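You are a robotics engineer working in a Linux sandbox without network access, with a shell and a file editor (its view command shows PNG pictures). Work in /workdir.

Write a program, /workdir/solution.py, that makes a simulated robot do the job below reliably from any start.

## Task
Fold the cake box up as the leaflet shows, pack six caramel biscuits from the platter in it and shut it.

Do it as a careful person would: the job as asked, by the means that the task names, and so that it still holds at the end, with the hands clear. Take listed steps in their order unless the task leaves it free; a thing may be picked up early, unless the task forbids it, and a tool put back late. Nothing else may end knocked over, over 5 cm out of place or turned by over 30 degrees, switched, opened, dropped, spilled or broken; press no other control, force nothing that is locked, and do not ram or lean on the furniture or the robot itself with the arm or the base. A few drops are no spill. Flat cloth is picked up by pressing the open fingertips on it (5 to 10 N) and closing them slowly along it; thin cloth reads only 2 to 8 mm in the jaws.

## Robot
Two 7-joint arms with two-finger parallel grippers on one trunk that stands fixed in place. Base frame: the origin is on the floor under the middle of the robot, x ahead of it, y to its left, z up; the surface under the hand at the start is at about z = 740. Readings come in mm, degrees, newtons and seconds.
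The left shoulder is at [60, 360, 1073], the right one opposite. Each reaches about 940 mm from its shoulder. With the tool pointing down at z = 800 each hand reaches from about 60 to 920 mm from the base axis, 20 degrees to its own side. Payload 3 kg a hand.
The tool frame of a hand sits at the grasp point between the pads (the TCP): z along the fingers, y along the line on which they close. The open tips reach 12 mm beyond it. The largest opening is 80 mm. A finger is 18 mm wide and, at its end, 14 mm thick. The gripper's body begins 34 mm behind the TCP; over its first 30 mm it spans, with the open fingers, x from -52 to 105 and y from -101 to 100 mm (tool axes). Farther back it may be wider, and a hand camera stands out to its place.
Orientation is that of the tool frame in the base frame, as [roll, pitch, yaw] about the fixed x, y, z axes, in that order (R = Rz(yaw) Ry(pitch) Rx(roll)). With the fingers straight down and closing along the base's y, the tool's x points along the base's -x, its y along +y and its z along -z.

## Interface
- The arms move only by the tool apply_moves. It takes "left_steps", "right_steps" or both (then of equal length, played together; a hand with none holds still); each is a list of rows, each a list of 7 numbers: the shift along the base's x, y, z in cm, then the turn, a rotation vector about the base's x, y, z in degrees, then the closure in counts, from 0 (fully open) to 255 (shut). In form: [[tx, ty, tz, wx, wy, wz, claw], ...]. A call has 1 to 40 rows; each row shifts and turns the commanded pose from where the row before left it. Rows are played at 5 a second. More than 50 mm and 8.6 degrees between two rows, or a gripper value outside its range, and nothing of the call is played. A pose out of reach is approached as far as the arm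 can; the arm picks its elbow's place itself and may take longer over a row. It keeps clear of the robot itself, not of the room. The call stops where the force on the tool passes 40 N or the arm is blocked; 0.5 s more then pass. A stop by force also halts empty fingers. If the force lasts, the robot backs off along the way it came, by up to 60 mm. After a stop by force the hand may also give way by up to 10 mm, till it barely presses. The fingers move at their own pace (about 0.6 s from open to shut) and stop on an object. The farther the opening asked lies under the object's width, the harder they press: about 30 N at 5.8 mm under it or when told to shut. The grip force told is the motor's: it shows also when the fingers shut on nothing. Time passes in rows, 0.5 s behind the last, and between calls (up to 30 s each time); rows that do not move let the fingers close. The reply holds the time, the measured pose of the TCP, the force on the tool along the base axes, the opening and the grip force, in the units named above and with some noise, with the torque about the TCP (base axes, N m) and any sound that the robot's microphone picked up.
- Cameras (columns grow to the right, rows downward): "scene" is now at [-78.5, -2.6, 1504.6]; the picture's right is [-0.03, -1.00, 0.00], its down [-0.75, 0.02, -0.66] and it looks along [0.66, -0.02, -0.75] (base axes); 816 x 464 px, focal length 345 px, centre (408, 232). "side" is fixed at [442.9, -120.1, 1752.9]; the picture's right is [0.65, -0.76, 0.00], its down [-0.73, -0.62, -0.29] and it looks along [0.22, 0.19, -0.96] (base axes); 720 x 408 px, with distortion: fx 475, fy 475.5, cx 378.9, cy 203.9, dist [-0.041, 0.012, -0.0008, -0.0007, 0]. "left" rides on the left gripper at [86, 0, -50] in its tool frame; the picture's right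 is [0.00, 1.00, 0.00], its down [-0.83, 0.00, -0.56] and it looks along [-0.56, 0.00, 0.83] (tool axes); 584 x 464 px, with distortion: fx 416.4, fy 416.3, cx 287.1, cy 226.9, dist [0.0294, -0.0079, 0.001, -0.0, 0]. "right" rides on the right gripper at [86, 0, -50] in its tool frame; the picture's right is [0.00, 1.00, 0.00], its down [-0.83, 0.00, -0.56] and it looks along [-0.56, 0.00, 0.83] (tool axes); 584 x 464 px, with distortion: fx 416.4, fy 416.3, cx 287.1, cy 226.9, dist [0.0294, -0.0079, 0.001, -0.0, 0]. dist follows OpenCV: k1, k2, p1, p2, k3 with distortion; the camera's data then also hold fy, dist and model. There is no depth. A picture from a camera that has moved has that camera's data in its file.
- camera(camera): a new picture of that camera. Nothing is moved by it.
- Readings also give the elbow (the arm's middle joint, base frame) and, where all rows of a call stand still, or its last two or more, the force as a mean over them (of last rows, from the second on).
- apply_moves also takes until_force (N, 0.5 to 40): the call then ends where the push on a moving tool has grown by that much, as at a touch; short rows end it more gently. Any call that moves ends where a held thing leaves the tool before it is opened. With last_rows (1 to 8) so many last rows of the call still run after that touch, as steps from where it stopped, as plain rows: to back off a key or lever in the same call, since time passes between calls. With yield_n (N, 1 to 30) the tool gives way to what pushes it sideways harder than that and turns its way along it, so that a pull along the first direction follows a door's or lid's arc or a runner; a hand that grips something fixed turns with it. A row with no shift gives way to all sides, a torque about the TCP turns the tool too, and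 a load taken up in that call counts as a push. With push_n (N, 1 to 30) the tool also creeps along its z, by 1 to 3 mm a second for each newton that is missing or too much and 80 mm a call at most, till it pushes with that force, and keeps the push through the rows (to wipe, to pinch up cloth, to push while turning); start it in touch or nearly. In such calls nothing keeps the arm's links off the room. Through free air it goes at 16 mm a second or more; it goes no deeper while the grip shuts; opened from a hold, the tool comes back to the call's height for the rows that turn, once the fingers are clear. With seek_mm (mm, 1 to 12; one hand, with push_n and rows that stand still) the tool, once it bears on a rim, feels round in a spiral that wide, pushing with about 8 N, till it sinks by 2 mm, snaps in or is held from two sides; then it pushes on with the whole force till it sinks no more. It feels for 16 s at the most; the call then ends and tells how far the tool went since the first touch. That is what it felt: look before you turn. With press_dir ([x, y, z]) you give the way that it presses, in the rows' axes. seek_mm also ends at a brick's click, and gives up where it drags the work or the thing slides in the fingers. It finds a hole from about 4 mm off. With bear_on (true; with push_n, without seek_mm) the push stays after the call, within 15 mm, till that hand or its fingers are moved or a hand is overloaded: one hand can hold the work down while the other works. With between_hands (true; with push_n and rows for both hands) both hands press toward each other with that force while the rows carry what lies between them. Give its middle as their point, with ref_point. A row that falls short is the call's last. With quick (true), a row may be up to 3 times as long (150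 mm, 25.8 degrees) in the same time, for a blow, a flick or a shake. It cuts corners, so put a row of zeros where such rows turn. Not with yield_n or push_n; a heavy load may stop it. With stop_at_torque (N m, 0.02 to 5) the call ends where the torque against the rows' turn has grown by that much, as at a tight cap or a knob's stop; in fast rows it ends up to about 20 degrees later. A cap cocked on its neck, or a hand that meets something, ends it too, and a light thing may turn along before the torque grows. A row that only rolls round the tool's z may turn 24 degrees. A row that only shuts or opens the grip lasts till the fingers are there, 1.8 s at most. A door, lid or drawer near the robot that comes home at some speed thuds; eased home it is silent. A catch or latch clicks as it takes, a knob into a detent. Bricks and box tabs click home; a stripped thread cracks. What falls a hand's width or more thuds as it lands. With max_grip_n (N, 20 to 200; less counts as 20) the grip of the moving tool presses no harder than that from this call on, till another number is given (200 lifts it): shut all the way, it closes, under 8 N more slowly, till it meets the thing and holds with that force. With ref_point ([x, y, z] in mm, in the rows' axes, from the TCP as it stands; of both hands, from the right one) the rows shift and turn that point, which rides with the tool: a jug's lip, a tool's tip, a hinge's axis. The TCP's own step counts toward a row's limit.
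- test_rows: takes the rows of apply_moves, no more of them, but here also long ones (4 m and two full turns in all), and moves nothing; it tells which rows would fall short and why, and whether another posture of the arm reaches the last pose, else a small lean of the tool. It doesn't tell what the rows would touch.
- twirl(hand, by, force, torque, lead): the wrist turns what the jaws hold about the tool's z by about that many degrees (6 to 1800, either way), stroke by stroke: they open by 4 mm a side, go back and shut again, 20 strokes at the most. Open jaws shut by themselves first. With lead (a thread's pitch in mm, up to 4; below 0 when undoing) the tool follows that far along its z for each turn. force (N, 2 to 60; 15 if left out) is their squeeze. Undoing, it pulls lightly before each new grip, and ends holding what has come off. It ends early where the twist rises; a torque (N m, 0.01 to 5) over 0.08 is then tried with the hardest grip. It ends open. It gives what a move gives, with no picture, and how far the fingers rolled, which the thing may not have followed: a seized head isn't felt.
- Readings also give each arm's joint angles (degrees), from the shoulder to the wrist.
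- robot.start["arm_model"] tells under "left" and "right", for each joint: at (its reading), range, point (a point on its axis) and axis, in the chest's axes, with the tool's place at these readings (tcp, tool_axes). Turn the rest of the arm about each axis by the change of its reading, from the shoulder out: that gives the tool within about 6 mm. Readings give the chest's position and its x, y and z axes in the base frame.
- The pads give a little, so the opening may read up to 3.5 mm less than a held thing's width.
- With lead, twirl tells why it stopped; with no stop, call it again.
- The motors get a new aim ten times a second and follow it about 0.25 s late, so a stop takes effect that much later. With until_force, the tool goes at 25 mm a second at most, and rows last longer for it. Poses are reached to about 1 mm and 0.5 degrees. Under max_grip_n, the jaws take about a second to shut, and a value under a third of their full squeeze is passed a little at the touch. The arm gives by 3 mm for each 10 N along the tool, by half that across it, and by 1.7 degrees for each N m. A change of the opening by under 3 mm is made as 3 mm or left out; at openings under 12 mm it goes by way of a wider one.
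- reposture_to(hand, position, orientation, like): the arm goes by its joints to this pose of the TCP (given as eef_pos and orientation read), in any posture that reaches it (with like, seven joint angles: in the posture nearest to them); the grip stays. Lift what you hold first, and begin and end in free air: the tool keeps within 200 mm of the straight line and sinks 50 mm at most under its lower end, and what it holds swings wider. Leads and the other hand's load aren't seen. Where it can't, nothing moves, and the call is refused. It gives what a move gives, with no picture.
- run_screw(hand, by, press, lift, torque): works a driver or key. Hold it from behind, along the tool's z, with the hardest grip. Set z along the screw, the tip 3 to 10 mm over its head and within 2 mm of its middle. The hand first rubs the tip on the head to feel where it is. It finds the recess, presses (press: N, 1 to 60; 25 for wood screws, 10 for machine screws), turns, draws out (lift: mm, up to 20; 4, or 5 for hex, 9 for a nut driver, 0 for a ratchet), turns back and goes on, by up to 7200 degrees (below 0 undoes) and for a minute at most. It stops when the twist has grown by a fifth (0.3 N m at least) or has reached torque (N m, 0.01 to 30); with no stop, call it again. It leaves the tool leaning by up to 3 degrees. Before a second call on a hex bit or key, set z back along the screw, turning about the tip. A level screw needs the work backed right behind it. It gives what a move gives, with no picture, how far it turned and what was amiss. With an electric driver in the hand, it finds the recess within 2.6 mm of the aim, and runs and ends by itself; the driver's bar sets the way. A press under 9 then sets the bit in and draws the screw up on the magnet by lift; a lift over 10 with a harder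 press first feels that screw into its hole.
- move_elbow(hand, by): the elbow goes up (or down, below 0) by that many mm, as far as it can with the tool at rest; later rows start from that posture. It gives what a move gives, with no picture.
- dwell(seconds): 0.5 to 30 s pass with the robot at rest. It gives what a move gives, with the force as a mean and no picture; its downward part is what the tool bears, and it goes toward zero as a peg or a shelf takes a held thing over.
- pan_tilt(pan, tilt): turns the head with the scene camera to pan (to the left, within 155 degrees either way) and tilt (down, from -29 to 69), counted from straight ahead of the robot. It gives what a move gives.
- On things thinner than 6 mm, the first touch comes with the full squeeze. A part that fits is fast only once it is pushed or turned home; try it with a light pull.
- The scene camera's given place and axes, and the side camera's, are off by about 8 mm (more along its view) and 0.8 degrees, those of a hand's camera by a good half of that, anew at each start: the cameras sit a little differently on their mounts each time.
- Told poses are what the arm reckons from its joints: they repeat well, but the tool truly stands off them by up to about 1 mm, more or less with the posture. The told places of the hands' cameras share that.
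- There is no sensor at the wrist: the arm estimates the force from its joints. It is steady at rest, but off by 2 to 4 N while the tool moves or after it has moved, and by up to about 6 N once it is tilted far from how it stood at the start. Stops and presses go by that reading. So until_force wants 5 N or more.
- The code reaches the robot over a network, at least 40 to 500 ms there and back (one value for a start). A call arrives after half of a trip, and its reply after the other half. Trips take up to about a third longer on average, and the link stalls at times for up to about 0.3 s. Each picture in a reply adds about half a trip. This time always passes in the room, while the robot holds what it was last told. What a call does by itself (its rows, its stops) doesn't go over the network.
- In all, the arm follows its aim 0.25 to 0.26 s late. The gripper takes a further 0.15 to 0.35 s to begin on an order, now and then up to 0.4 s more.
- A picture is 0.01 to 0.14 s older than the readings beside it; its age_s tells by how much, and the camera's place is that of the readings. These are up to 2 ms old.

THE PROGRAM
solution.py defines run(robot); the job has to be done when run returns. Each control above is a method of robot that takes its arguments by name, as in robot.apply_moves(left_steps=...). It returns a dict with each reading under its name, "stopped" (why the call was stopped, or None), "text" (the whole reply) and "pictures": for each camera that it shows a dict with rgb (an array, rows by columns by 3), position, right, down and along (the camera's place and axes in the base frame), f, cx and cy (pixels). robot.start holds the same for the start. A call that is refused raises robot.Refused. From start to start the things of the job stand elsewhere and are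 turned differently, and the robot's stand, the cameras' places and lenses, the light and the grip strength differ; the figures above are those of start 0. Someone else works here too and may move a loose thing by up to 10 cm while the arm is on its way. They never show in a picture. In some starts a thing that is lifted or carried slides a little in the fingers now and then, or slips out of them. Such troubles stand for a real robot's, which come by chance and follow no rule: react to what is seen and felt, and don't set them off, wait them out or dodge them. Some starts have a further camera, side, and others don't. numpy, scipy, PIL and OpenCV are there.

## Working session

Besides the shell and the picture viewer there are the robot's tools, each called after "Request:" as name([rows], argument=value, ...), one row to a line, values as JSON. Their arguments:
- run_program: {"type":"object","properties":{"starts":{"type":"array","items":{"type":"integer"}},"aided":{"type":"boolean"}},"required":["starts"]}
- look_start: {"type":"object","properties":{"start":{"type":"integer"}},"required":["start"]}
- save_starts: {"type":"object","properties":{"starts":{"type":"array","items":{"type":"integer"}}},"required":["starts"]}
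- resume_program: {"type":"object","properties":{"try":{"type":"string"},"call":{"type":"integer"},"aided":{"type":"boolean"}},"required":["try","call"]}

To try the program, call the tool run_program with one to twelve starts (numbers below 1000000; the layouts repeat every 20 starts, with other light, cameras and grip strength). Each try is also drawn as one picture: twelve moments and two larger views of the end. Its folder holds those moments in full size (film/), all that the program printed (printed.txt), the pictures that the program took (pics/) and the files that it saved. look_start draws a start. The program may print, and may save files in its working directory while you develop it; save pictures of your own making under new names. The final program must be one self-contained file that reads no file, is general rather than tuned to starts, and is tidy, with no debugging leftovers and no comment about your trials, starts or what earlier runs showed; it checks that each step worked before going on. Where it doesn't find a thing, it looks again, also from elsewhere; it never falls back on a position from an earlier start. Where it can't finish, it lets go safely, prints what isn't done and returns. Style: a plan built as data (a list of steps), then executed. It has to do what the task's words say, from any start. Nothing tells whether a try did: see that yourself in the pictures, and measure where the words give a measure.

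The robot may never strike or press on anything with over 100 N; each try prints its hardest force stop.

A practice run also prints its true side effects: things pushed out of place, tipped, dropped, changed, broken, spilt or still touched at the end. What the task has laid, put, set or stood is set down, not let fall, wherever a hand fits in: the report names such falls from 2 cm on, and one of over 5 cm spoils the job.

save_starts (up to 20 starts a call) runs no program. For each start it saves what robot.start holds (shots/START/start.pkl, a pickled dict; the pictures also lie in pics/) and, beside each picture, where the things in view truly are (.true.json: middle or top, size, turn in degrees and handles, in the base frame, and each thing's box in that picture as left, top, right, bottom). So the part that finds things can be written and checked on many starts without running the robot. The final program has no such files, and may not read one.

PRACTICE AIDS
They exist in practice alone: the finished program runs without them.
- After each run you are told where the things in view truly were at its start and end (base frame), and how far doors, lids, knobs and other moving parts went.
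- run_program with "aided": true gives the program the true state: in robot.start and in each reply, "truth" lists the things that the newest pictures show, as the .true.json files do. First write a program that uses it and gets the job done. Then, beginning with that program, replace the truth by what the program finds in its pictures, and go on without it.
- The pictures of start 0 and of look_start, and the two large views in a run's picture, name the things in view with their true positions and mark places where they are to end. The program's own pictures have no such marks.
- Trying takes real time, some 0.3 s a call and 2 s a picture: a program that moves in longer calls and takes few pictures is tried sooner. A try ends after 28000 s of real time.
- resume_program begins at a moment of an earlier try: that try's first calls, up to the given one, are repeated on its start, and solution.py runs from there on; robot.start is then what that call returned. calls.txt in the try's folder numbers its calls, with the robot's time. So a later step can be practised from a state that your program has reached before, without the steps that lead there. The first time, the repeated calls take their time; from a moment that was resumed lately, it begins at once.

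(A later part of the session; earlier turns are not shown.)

View /workdir/v/scenes_a.png

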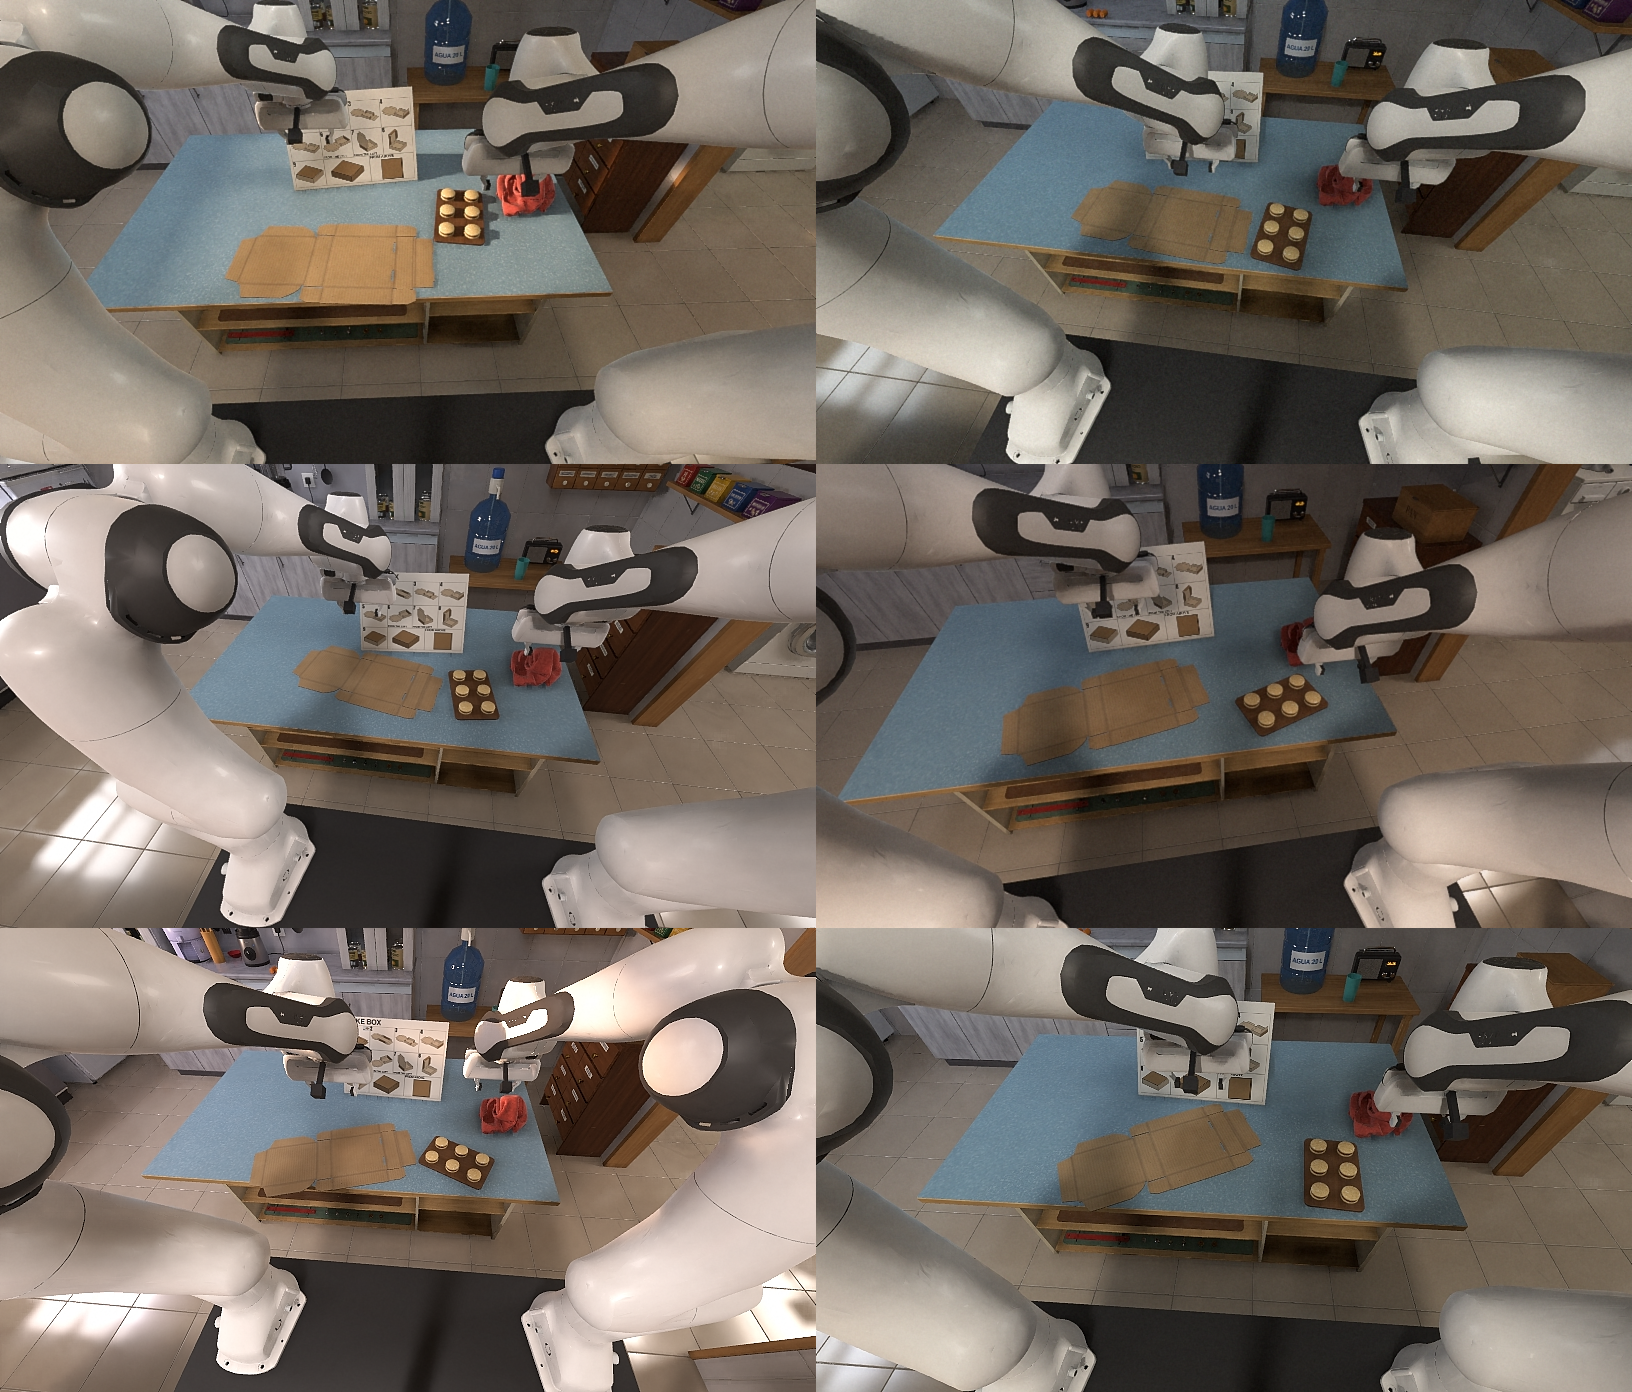

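View /workdir/v/scenes_b.png

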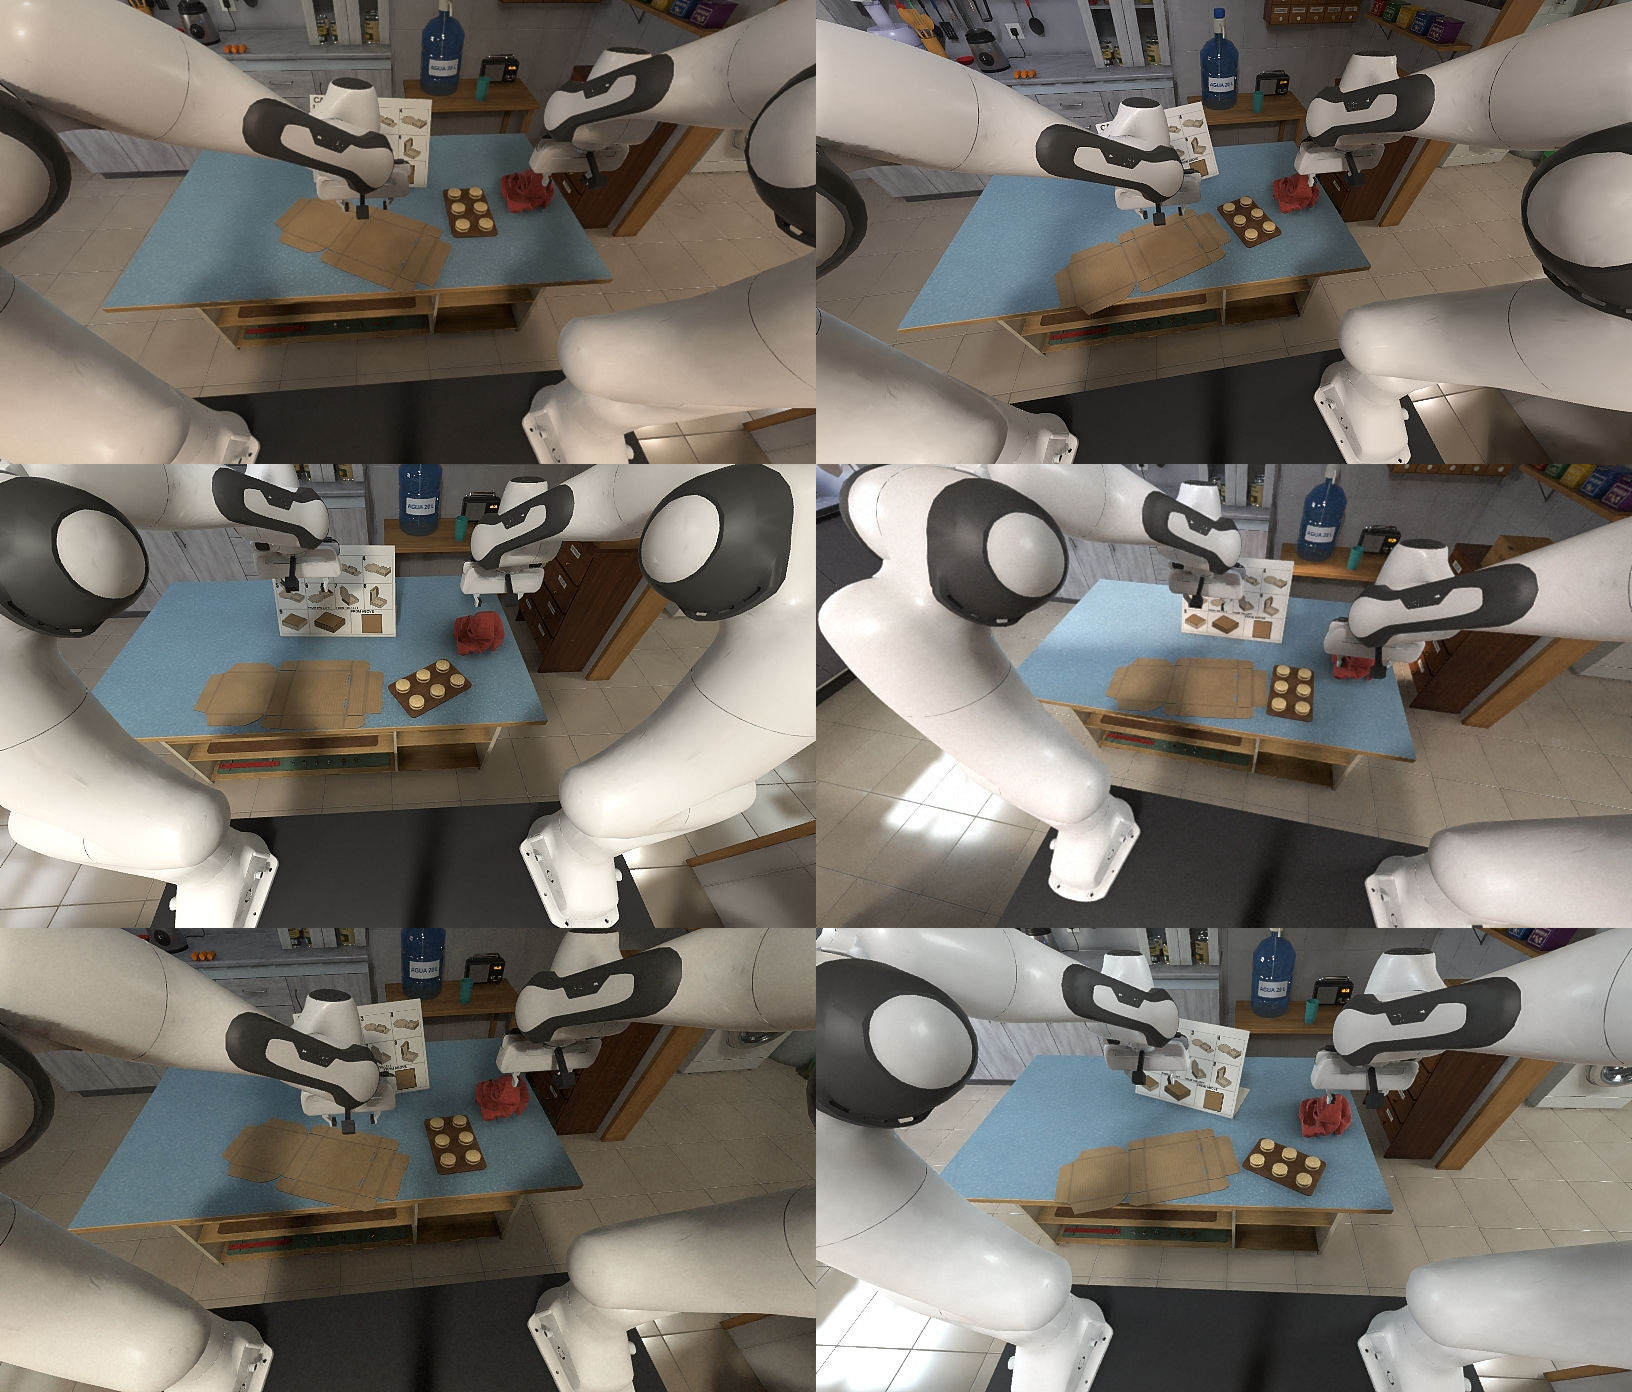

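View /workdir/v/scenes_c.png

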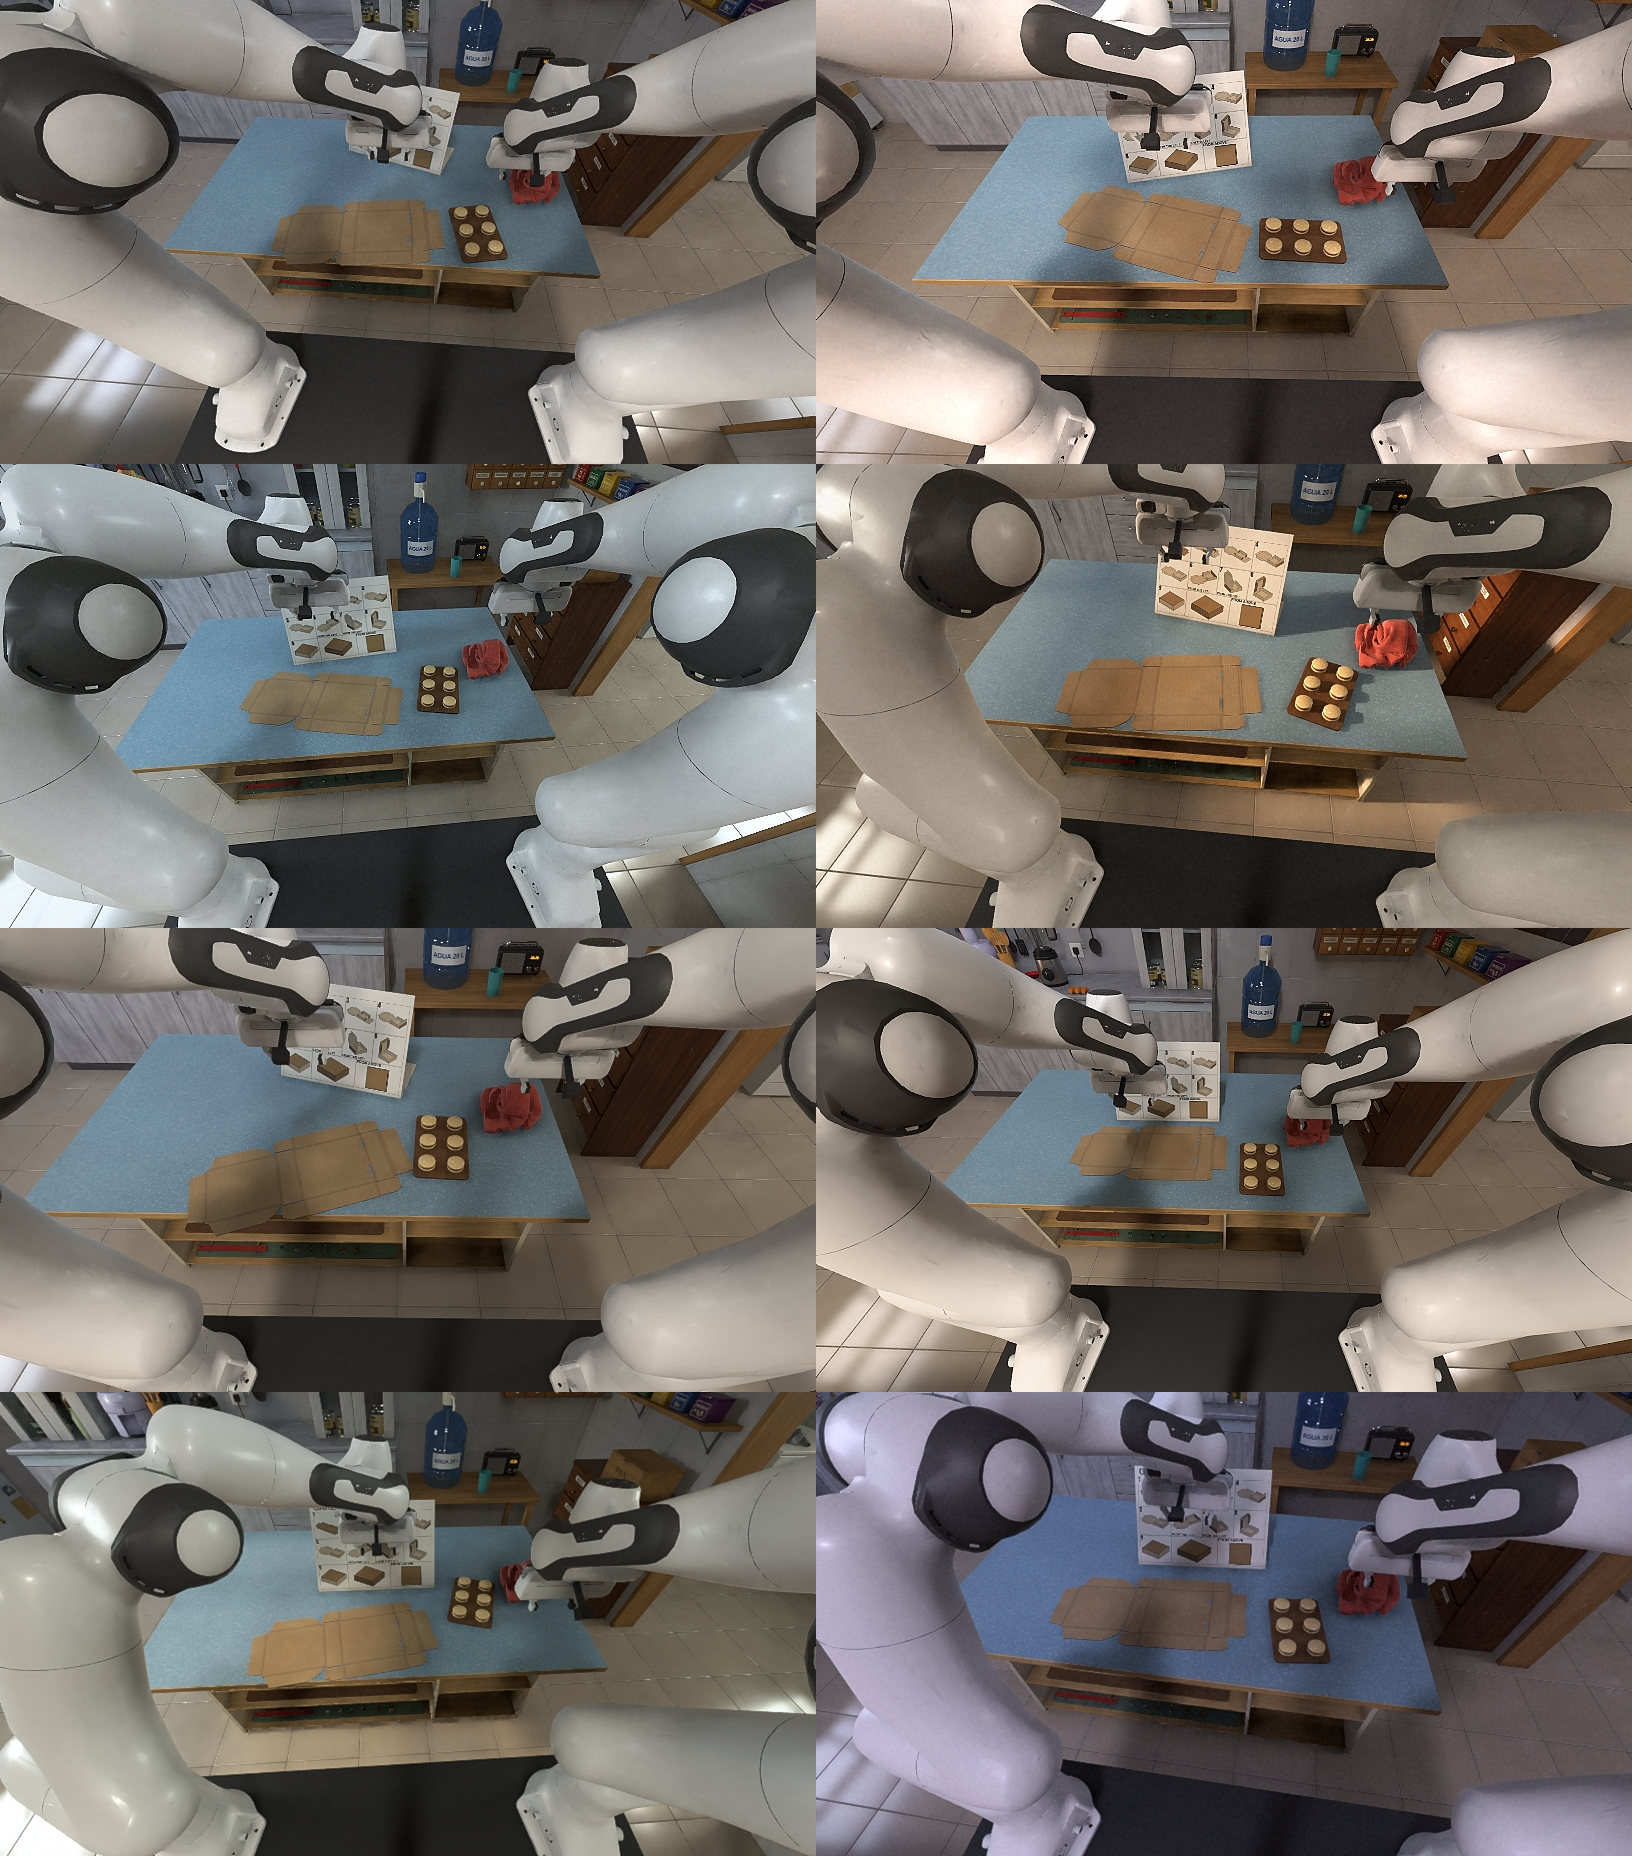

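```bash
cd /workdir; mkdir -p dev; cat > dev/lib0.py <<'E'
import math, pickle
import numpy as np
from scipy.spatial.transform import Rotation as Rot

HANDS = ("left", "right")

def unit(v):
    v = np.asarray(v, float)
    return v / np.linalg.norm(v)

def frame_zx(z, x):
    z = unit(z); x = np.asarray(x, float); x = unit(x - z * (x @ z))
    return np.column_stack([x, np.cross(z, x), z])

class Arms:
    def __init__(self, robot):
        self.robot = robot
        self.last = robot.start
        self.pose = {h: self.measured(h) for h in HANDS}
        self.claw = {h: float(np.clip(255 * (1 - self.last[h + "_width"] / 80), 0, 255)) for h in HANDS}
    def measured(self, h):
        return (np.array(self.last[h + "_eef_pos"], float),
                Rot.from_euler("xyz", self.last[h + "_orientation"], degrees=True).as_matrix())
    def go(self, step=40., turn=8., **kw):
        goals = {h: kw.pop(h) for h in HANDS if h in kw}
        n = 1
        d = {}
        for h, g in goals.items():
            p, R = self.pose[h]
            dp = np.asarray(g[0], float) - p
            dw = Rot.from_matrix(g[1] @ R.T).as_rotvec(degrees=True)
            if len(g) > 2: self.claw[h] = g[2]
            d[h] = dp, dw
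            n = max(n, math.ceil(np.linalg.norm(dp) / step), math.ceil(np.linalg.norm(dw) / turn))
        rows = {h + "_steps": [[*(dp / n / 10), *(dw / n), self.claw[h]]] * n for h, (dp, dw) in d.items()}
        rows = {k: [[float(x) for x in r] for r in v] for k, v in rows.items()}
        self.last = self.robot.apply_moves(**rows, **kw)
        for h, g in goals.items():
            self.pose[h] = (np.asarray(g[0], float), g[1]) if not self.last["stopped"] else self.measured(h)
        print(self.last["stopped"], {h: (self.last[h + "_eef_pos"], self.last[h + "_orientation"]) for h in goals})
        return self.last
E
cat dev/lib0.py > solution.py; cat >> solution.py <<'E'

def cam_pose(at, along, down):
    along = unit(along); down = np.asarray(down, float); down = unit(down - along * (down @ along))
    C = np.column_stack([np.cross(down, along), down, along])
    Ct = np.column_stack([[0, 1, 0], unit([-0.827, 0, -0.563]), unit([-0.563, 0, 0.827])])
    R = C @ Ct.T
    return np.asarray(at, float) - R @ np.array([86., 0, -50]), R

def run(robot):
    a = Arms(robot)
    print(robot.start["truth"])
    shots = []
    def snap(c):
        r = robot.camera(camera=c); shots.append(r["pictures"][c]); print(r["text"][:300])
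    r = a.go(left=cam_pose([640, 170, 1090], [0.8, 0.1, -0.55], [1, 0, 1])); print(r["text"], list(r["pictures"]), r.keys())
    snap("left")
    a.go(left=cam_pose([760, 60, 1080], [0.8, 0.1, -0.65], [1, 0, 1])); snap("left")
    a.go(left=cam_pose([740, 240, 1080], [0.8, 0.1, -0.65], [1, 0, 1])); snap("left")
    a.go(left=cam_pose([740, 140, 1050], [0.6, 0.05, -0.65], [1, 0, 1])); snap("left")
    a.go(left=cam_pose([500, 340, 1090], [0, 0, -1], [1, 0, 0]), right=cam_pose([490, -10, 1090], [0, 0, -1], [1, 0, 0])); snap("left"); snap("right")
    a.go(left=cam_pose([500, 250, 1090], [0, 0, -1], [1, 0, 0]), right=cam_pose([490, -200, 1090], [0, 0, -1], [1, 0, 0])); snap("left")
    a.go(left=cam_pose([500, 100, 1090], [0, 0, -1], [1, 0, 0])); snap("left")
    snap("scene")
    pickle.dump(shots, open("shots.pkl", "wb"))
E
```

```text
(no output)
```

Request:
run_program(starts=[0], aided=true)

```text
start 0: the program ran to its end; ended at 16 s after 16 calls; force stops 0; side effects: none; picture: runs/002_start0/film.png
truly, at the start (base frame, mm): cake box middle [527.0, 110.0, 741.0], turned -3.0 degrees; caramel biscuit middle [764.0, -233.0, 758.0], turned 82.0 degrees; cake box inside top [527.0, 112.0, 743.0], turned -3.0 degrees; caramel biscuit middle [775.0, -158.0, 758.0], turned 122.0 degrees; caramel biscuit middle [687.0, -223.0, 758.0], turned 162.0 degrees; caramel biscuit middle [698.0, -147.0, 758.0], turned -158.0 degrees; caramel biscuit middle [610.0, -212.0, 758.0], turned -118.0 degrees; caramel biscuit middle [621.0, -136.0, 758.0], turned -78.0 degrees; cake box right back ear middle [648.0, 222.0, 741.0], turned to 0.0 degrees (shut 90.0, open 0.0); cake box right side middle [641.0, 103.0, 741.0], turned to 0.0 degrees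 (shut 90.0, open 0.0); cake box right lid wing middle [645.0, 340.0, 741.0], turned to 0.0 degrees (shut 90.0, open 0.0); cake box back wall middle [534.0, 229.0, 741.0], turned to -0.0 degrees (shut 90.0, open 0.0); cake box lid middle [541.0, 343.0, 741.0], turned to 0.0 degrees (shut 90.0, open 0.0); cake box inner wall middle [516.0, -64.0, 741.0], turned to 0.0 degrees (shut 90.0, open 0.0); cake box leaflet middle [947.0, 155.0, 873.0], turned -84.0 degrees; cake box wall top middle [518.0, -37.0, 741.0], turned to -0.0 degrees (shut 90.0, open 0.0)
truly, at the end (base frame, mm): cake box middle [527.0, 110.0, 741.0], turned -3.0 degrees; caramel biscuit middle [764.0, -233.0, 758.0], turned 82.0 degrees; cake box inside top [527.0, 112.0, 743.0], turned -3.0 degrees; caramel biscuit middle [775.0, -158.0, 758.0], turned 122.0 degrees; caramel biscuit middle [687.0, -223.0, 758.0], turned 162.0 degrees; caramel biscuit middle [698.0, -147.0, 758.0], turned -158.0 degrees; caramel biscuit middle [610.0, -212.0, 758.0], turned -118.0 degrees; caramel biscuit middle [621.0, -136.0, 758.0], turned -78.0 degrees; cake box right side middle [641.0, 103.0, 741.0], turned to 0.0 degrees (shut 90.0, open 0.0); cake box front wall middle [519.0, -9.0, 741.0], turned to -0.0 degrees (shut 90.0, open 0.0); cake box back wall middle [534.0, 229.0, 741.0], turned to -0.0 degrees (shut 90.0, open 0.0); cake box left side middle [413.0, 117.0, 741.0], turned to -0.0 degrees (shut 90.0, open 0.0); cake box inner wall middle [516.0, -64.0, 741.0], turned to 0.0 degrees (shut 90.0, open 0.0); cake box wall top middle [518.0, -37.0, 741.0], turned to -0.0 degrees (shut 90.0, open 0.0); platter middle [693.0, -185.0, 744.0], turned 82.0 degrees; cake box right back ear middle [648.0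, 222.0, 741.0], turned to 0.0 degrees (shut 90.0, open 0.0)
truly, parts that move: cake box right back ear turns from 90 (shut) to 0 (open) degrees: 0 at the start, 0 to 0 on the way, 0 at the end; cake box right side turns from 90 (shut) to 0 (open) degrees: 0 at the start, 0 to 0 on the way, 0 at the end; cake box right lid wing turns from 90 (shut) to 0 (open) degrees: 0 at the start, 0 to 0 on the way, 0 at the end; cake box back wall turns from 90 (shut) to 0 (open) degrees: -0 at the start, -0 to -0 on the way, -0 at the end; cake box lid turns from 90 (shut) to 0 (open) degrees: 0 at the start, 0 to 0 on the way, 0 at the end; cake box inner wall turns from 90 (shut) to 0 (open) degrees: 0 at the start, 0 to 0 on the way, 0 at the end; cake box wall top turns from 90 (shut) to 0 (open) degrees: -0 at the start, -0 to -0 on the way, -0 at the end; cake box front wall turns from 90 (shut) to 0 (open) degrees: -0 at the start, -0 to -0 on the way, -0 at the end
0, -0.06, 0.0], 'pivot': [535.0, 254.0, 741.0], 'now': 0.0, 'shut_open': [90.0, 0.0]}, {'name': 'cake box inner wall', 'centre': [516.0, -64.0, 741.0], 'handles': [[515.0, -80.0, 741.0]], 'moves': 'turns', 'axis': [-1.0, 0.06, 0.0], 'pivot': [517.0, -40.0, 741.0], 'now': 0.0, 'shut_open': [90.0, 0.0]}, {'name': 'cake box leaflet', 'centre': [947.0, 155.0, 873.0], 'size': [420.0, 193.0, 265.0], 'yaw': -84.0, 'tilt': 0, 'foot_top_z': [740.0, 1005.0]}, {'name': 'cake box wall top', 'centre': [518.0, -37.0, 741.0], 'moves': 'turns', 'axis': [-1.0, 0.06, 0.0], 'pivot': [518.0, -33.0, 741.0], 'now': -0.0, 'shut_open': [90.0, 0.0]}]
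None {'left': ([737.8, 178.3, 1075.2], [175.8, 21.2, -177.3])}
time: 1.7
left_eef_pos: [737.8, 178.3, 1075.2]
left_orientation: [175.8, 21.2, -177.3]
left_contact_force: [2.3, 0.9, 1.5]
left_ft_torque: [-0.05, 0.35, 0.02]
left_width: 79.9
left_gripper_force: 0.1
left_joint angles: [14.9, 17.8, 2.1, 100.0, -16.5, 44.7, 30.3]
left_elbow: [228.1, 311.9, 1349.0]
right_eef_pos: [470.7, -225.2, 1054.8]
right_orientation: [-180.0, 0.0, 179.9]
right_contact_force: [0.3, 0.2, 0.1]
right_ft_torque: [-0.03, 0.04, -0.13]
right_width: 79.9
right_gripper_force: 0.1
right_joint angles: [10.4, -19.0, 7.4, 141.3, 2.8, 57.5, 16.0]
right_elbow: [32.9, -354.2, 1398.0]
left joints allow a turn about the tool's z of: [250.0, -90.0]
chest position: [0.1, -0.0, 1073.1]
chest axes: [[1.0, 0.0, 0.0], [0.0, 1.0, 0.0], [0.0, 0.0, 1.0]]
head pan, tilt: [-1.8, 48.3] [] dict_keys(['stopped', 'text', 'time', 'left_eef_pos', 'left_orientation', 'left_contact_force', 'left_ft_torque', 'left_width', 'left_gripper_force', 'left_joint angles', 'left_elbow', 'right_eef_pos', 'right_orientation', 'right_contact_force', 'right_ft_torque', 'right_width', 'right_gripper_force', 'right_joint angles', 'right_elbow', "left joints allow a turn about the tool's z of", 'chest position', 'chest axes', 'head pan, tilt', 'truth', 'pictures'])
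taken
None {'left': ([846.7, 76.7, 1058.2], [176.2, 17.1, -177.1])}
taken
None {'left': ([826.5, 256.6, 1058.3], [176.1, 17.0, -177.2])}
taken
None {'left': ([822.5, 154.9, 1013.9], [177.6, 8.9, -177.8])}
taken
None {'left': ([533.1, 347.8, 1002.0], [-179.9, -34.0, 179.8]), 'right': ([532.7, -11.4, 1001.2], [-179.8, -34.0, -180.0])}
taken
taken
None {'left': ([532.8, 259.5, 1001.2], [-179.9, -34.0, 179.8]), 'right': ([532.9, -198.8, 999.5], [-179.7, -34.1, -180.0])}
taken
None {'left': ([532.1, 109.0, 1001.8], [180.0, -34.0, 179.8])}
taken
taken
```

```bash
cd /workdir; ls -R runs/002_start0; cat runs/002_start0/calls.txt | cut -c1-200; python3 -c "
import pickle
from PIL import Image
s=pickle.load(open('runs/002_start0/shots.pkl','rb'))
im=Image.new('RGB',(584*3,464*3))
for k in range(4):
    a=Image.fromarray(s[k]['rgb']).rotate(180).resize((876,696),Image.LANCZOS)
    im.paste(a,((k%2)*876,(k//2)*696))
im.save('v/leaf.png')
im=Image.new('RGB',(584*3,464*3))
for k in range(4):
    a=Image.fromarray(s[k+4]['rgb']).rotate(180).resize((876,696),Image.LANCZOS)
    im.paste(a,((k%2)*876,(k//2)*696))
im.save('v/blank.png')
"
```

```text
runs/002_start0:
calls.txt
film
film.png
pics
printed.txt
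shots.pkl
solution.py

runs/002_start0/film:
00_0s.png
01_0s.png
02_6s.png
03_6s.png
04_6s.png
05_13s.png
06_13s.png
07_15s.png
08_15s.png
09_15s.png
10_16s.png
11_16s.png

runs/002_start0/pics:
000_left.json
000_left.png
000_right.json
000_right.png
000_scene.json
000_scene.png
000_side.json
000_side.png
002_left.json
002_left.png
004_left.json
004_left.png
007_left.json
007_left.png
009_left.json
009_left.png
011_left.json
011_left.png
012_right.json
012_right.png
015_left.json
015_left.png
017_left.json
017_left.png
018_scene.json
018_scene.png
1 1.7 s apply_moves
2 1.8 s camera
3 4.0 s apply_moves
4 4.1 s camera
5 6.0 s apply_moves
6 6.1 s camera
7 7.4 s apply_moves
8 7.5 s camera
9 10.7 s apply_moves
10 10.8 s camera
11 11.0 s camera
12 13.5 s apply_moves
13 13.6 s camera
14 15.2 s apply_moves
15 15.3 s camera
16 15.5 s camera
```

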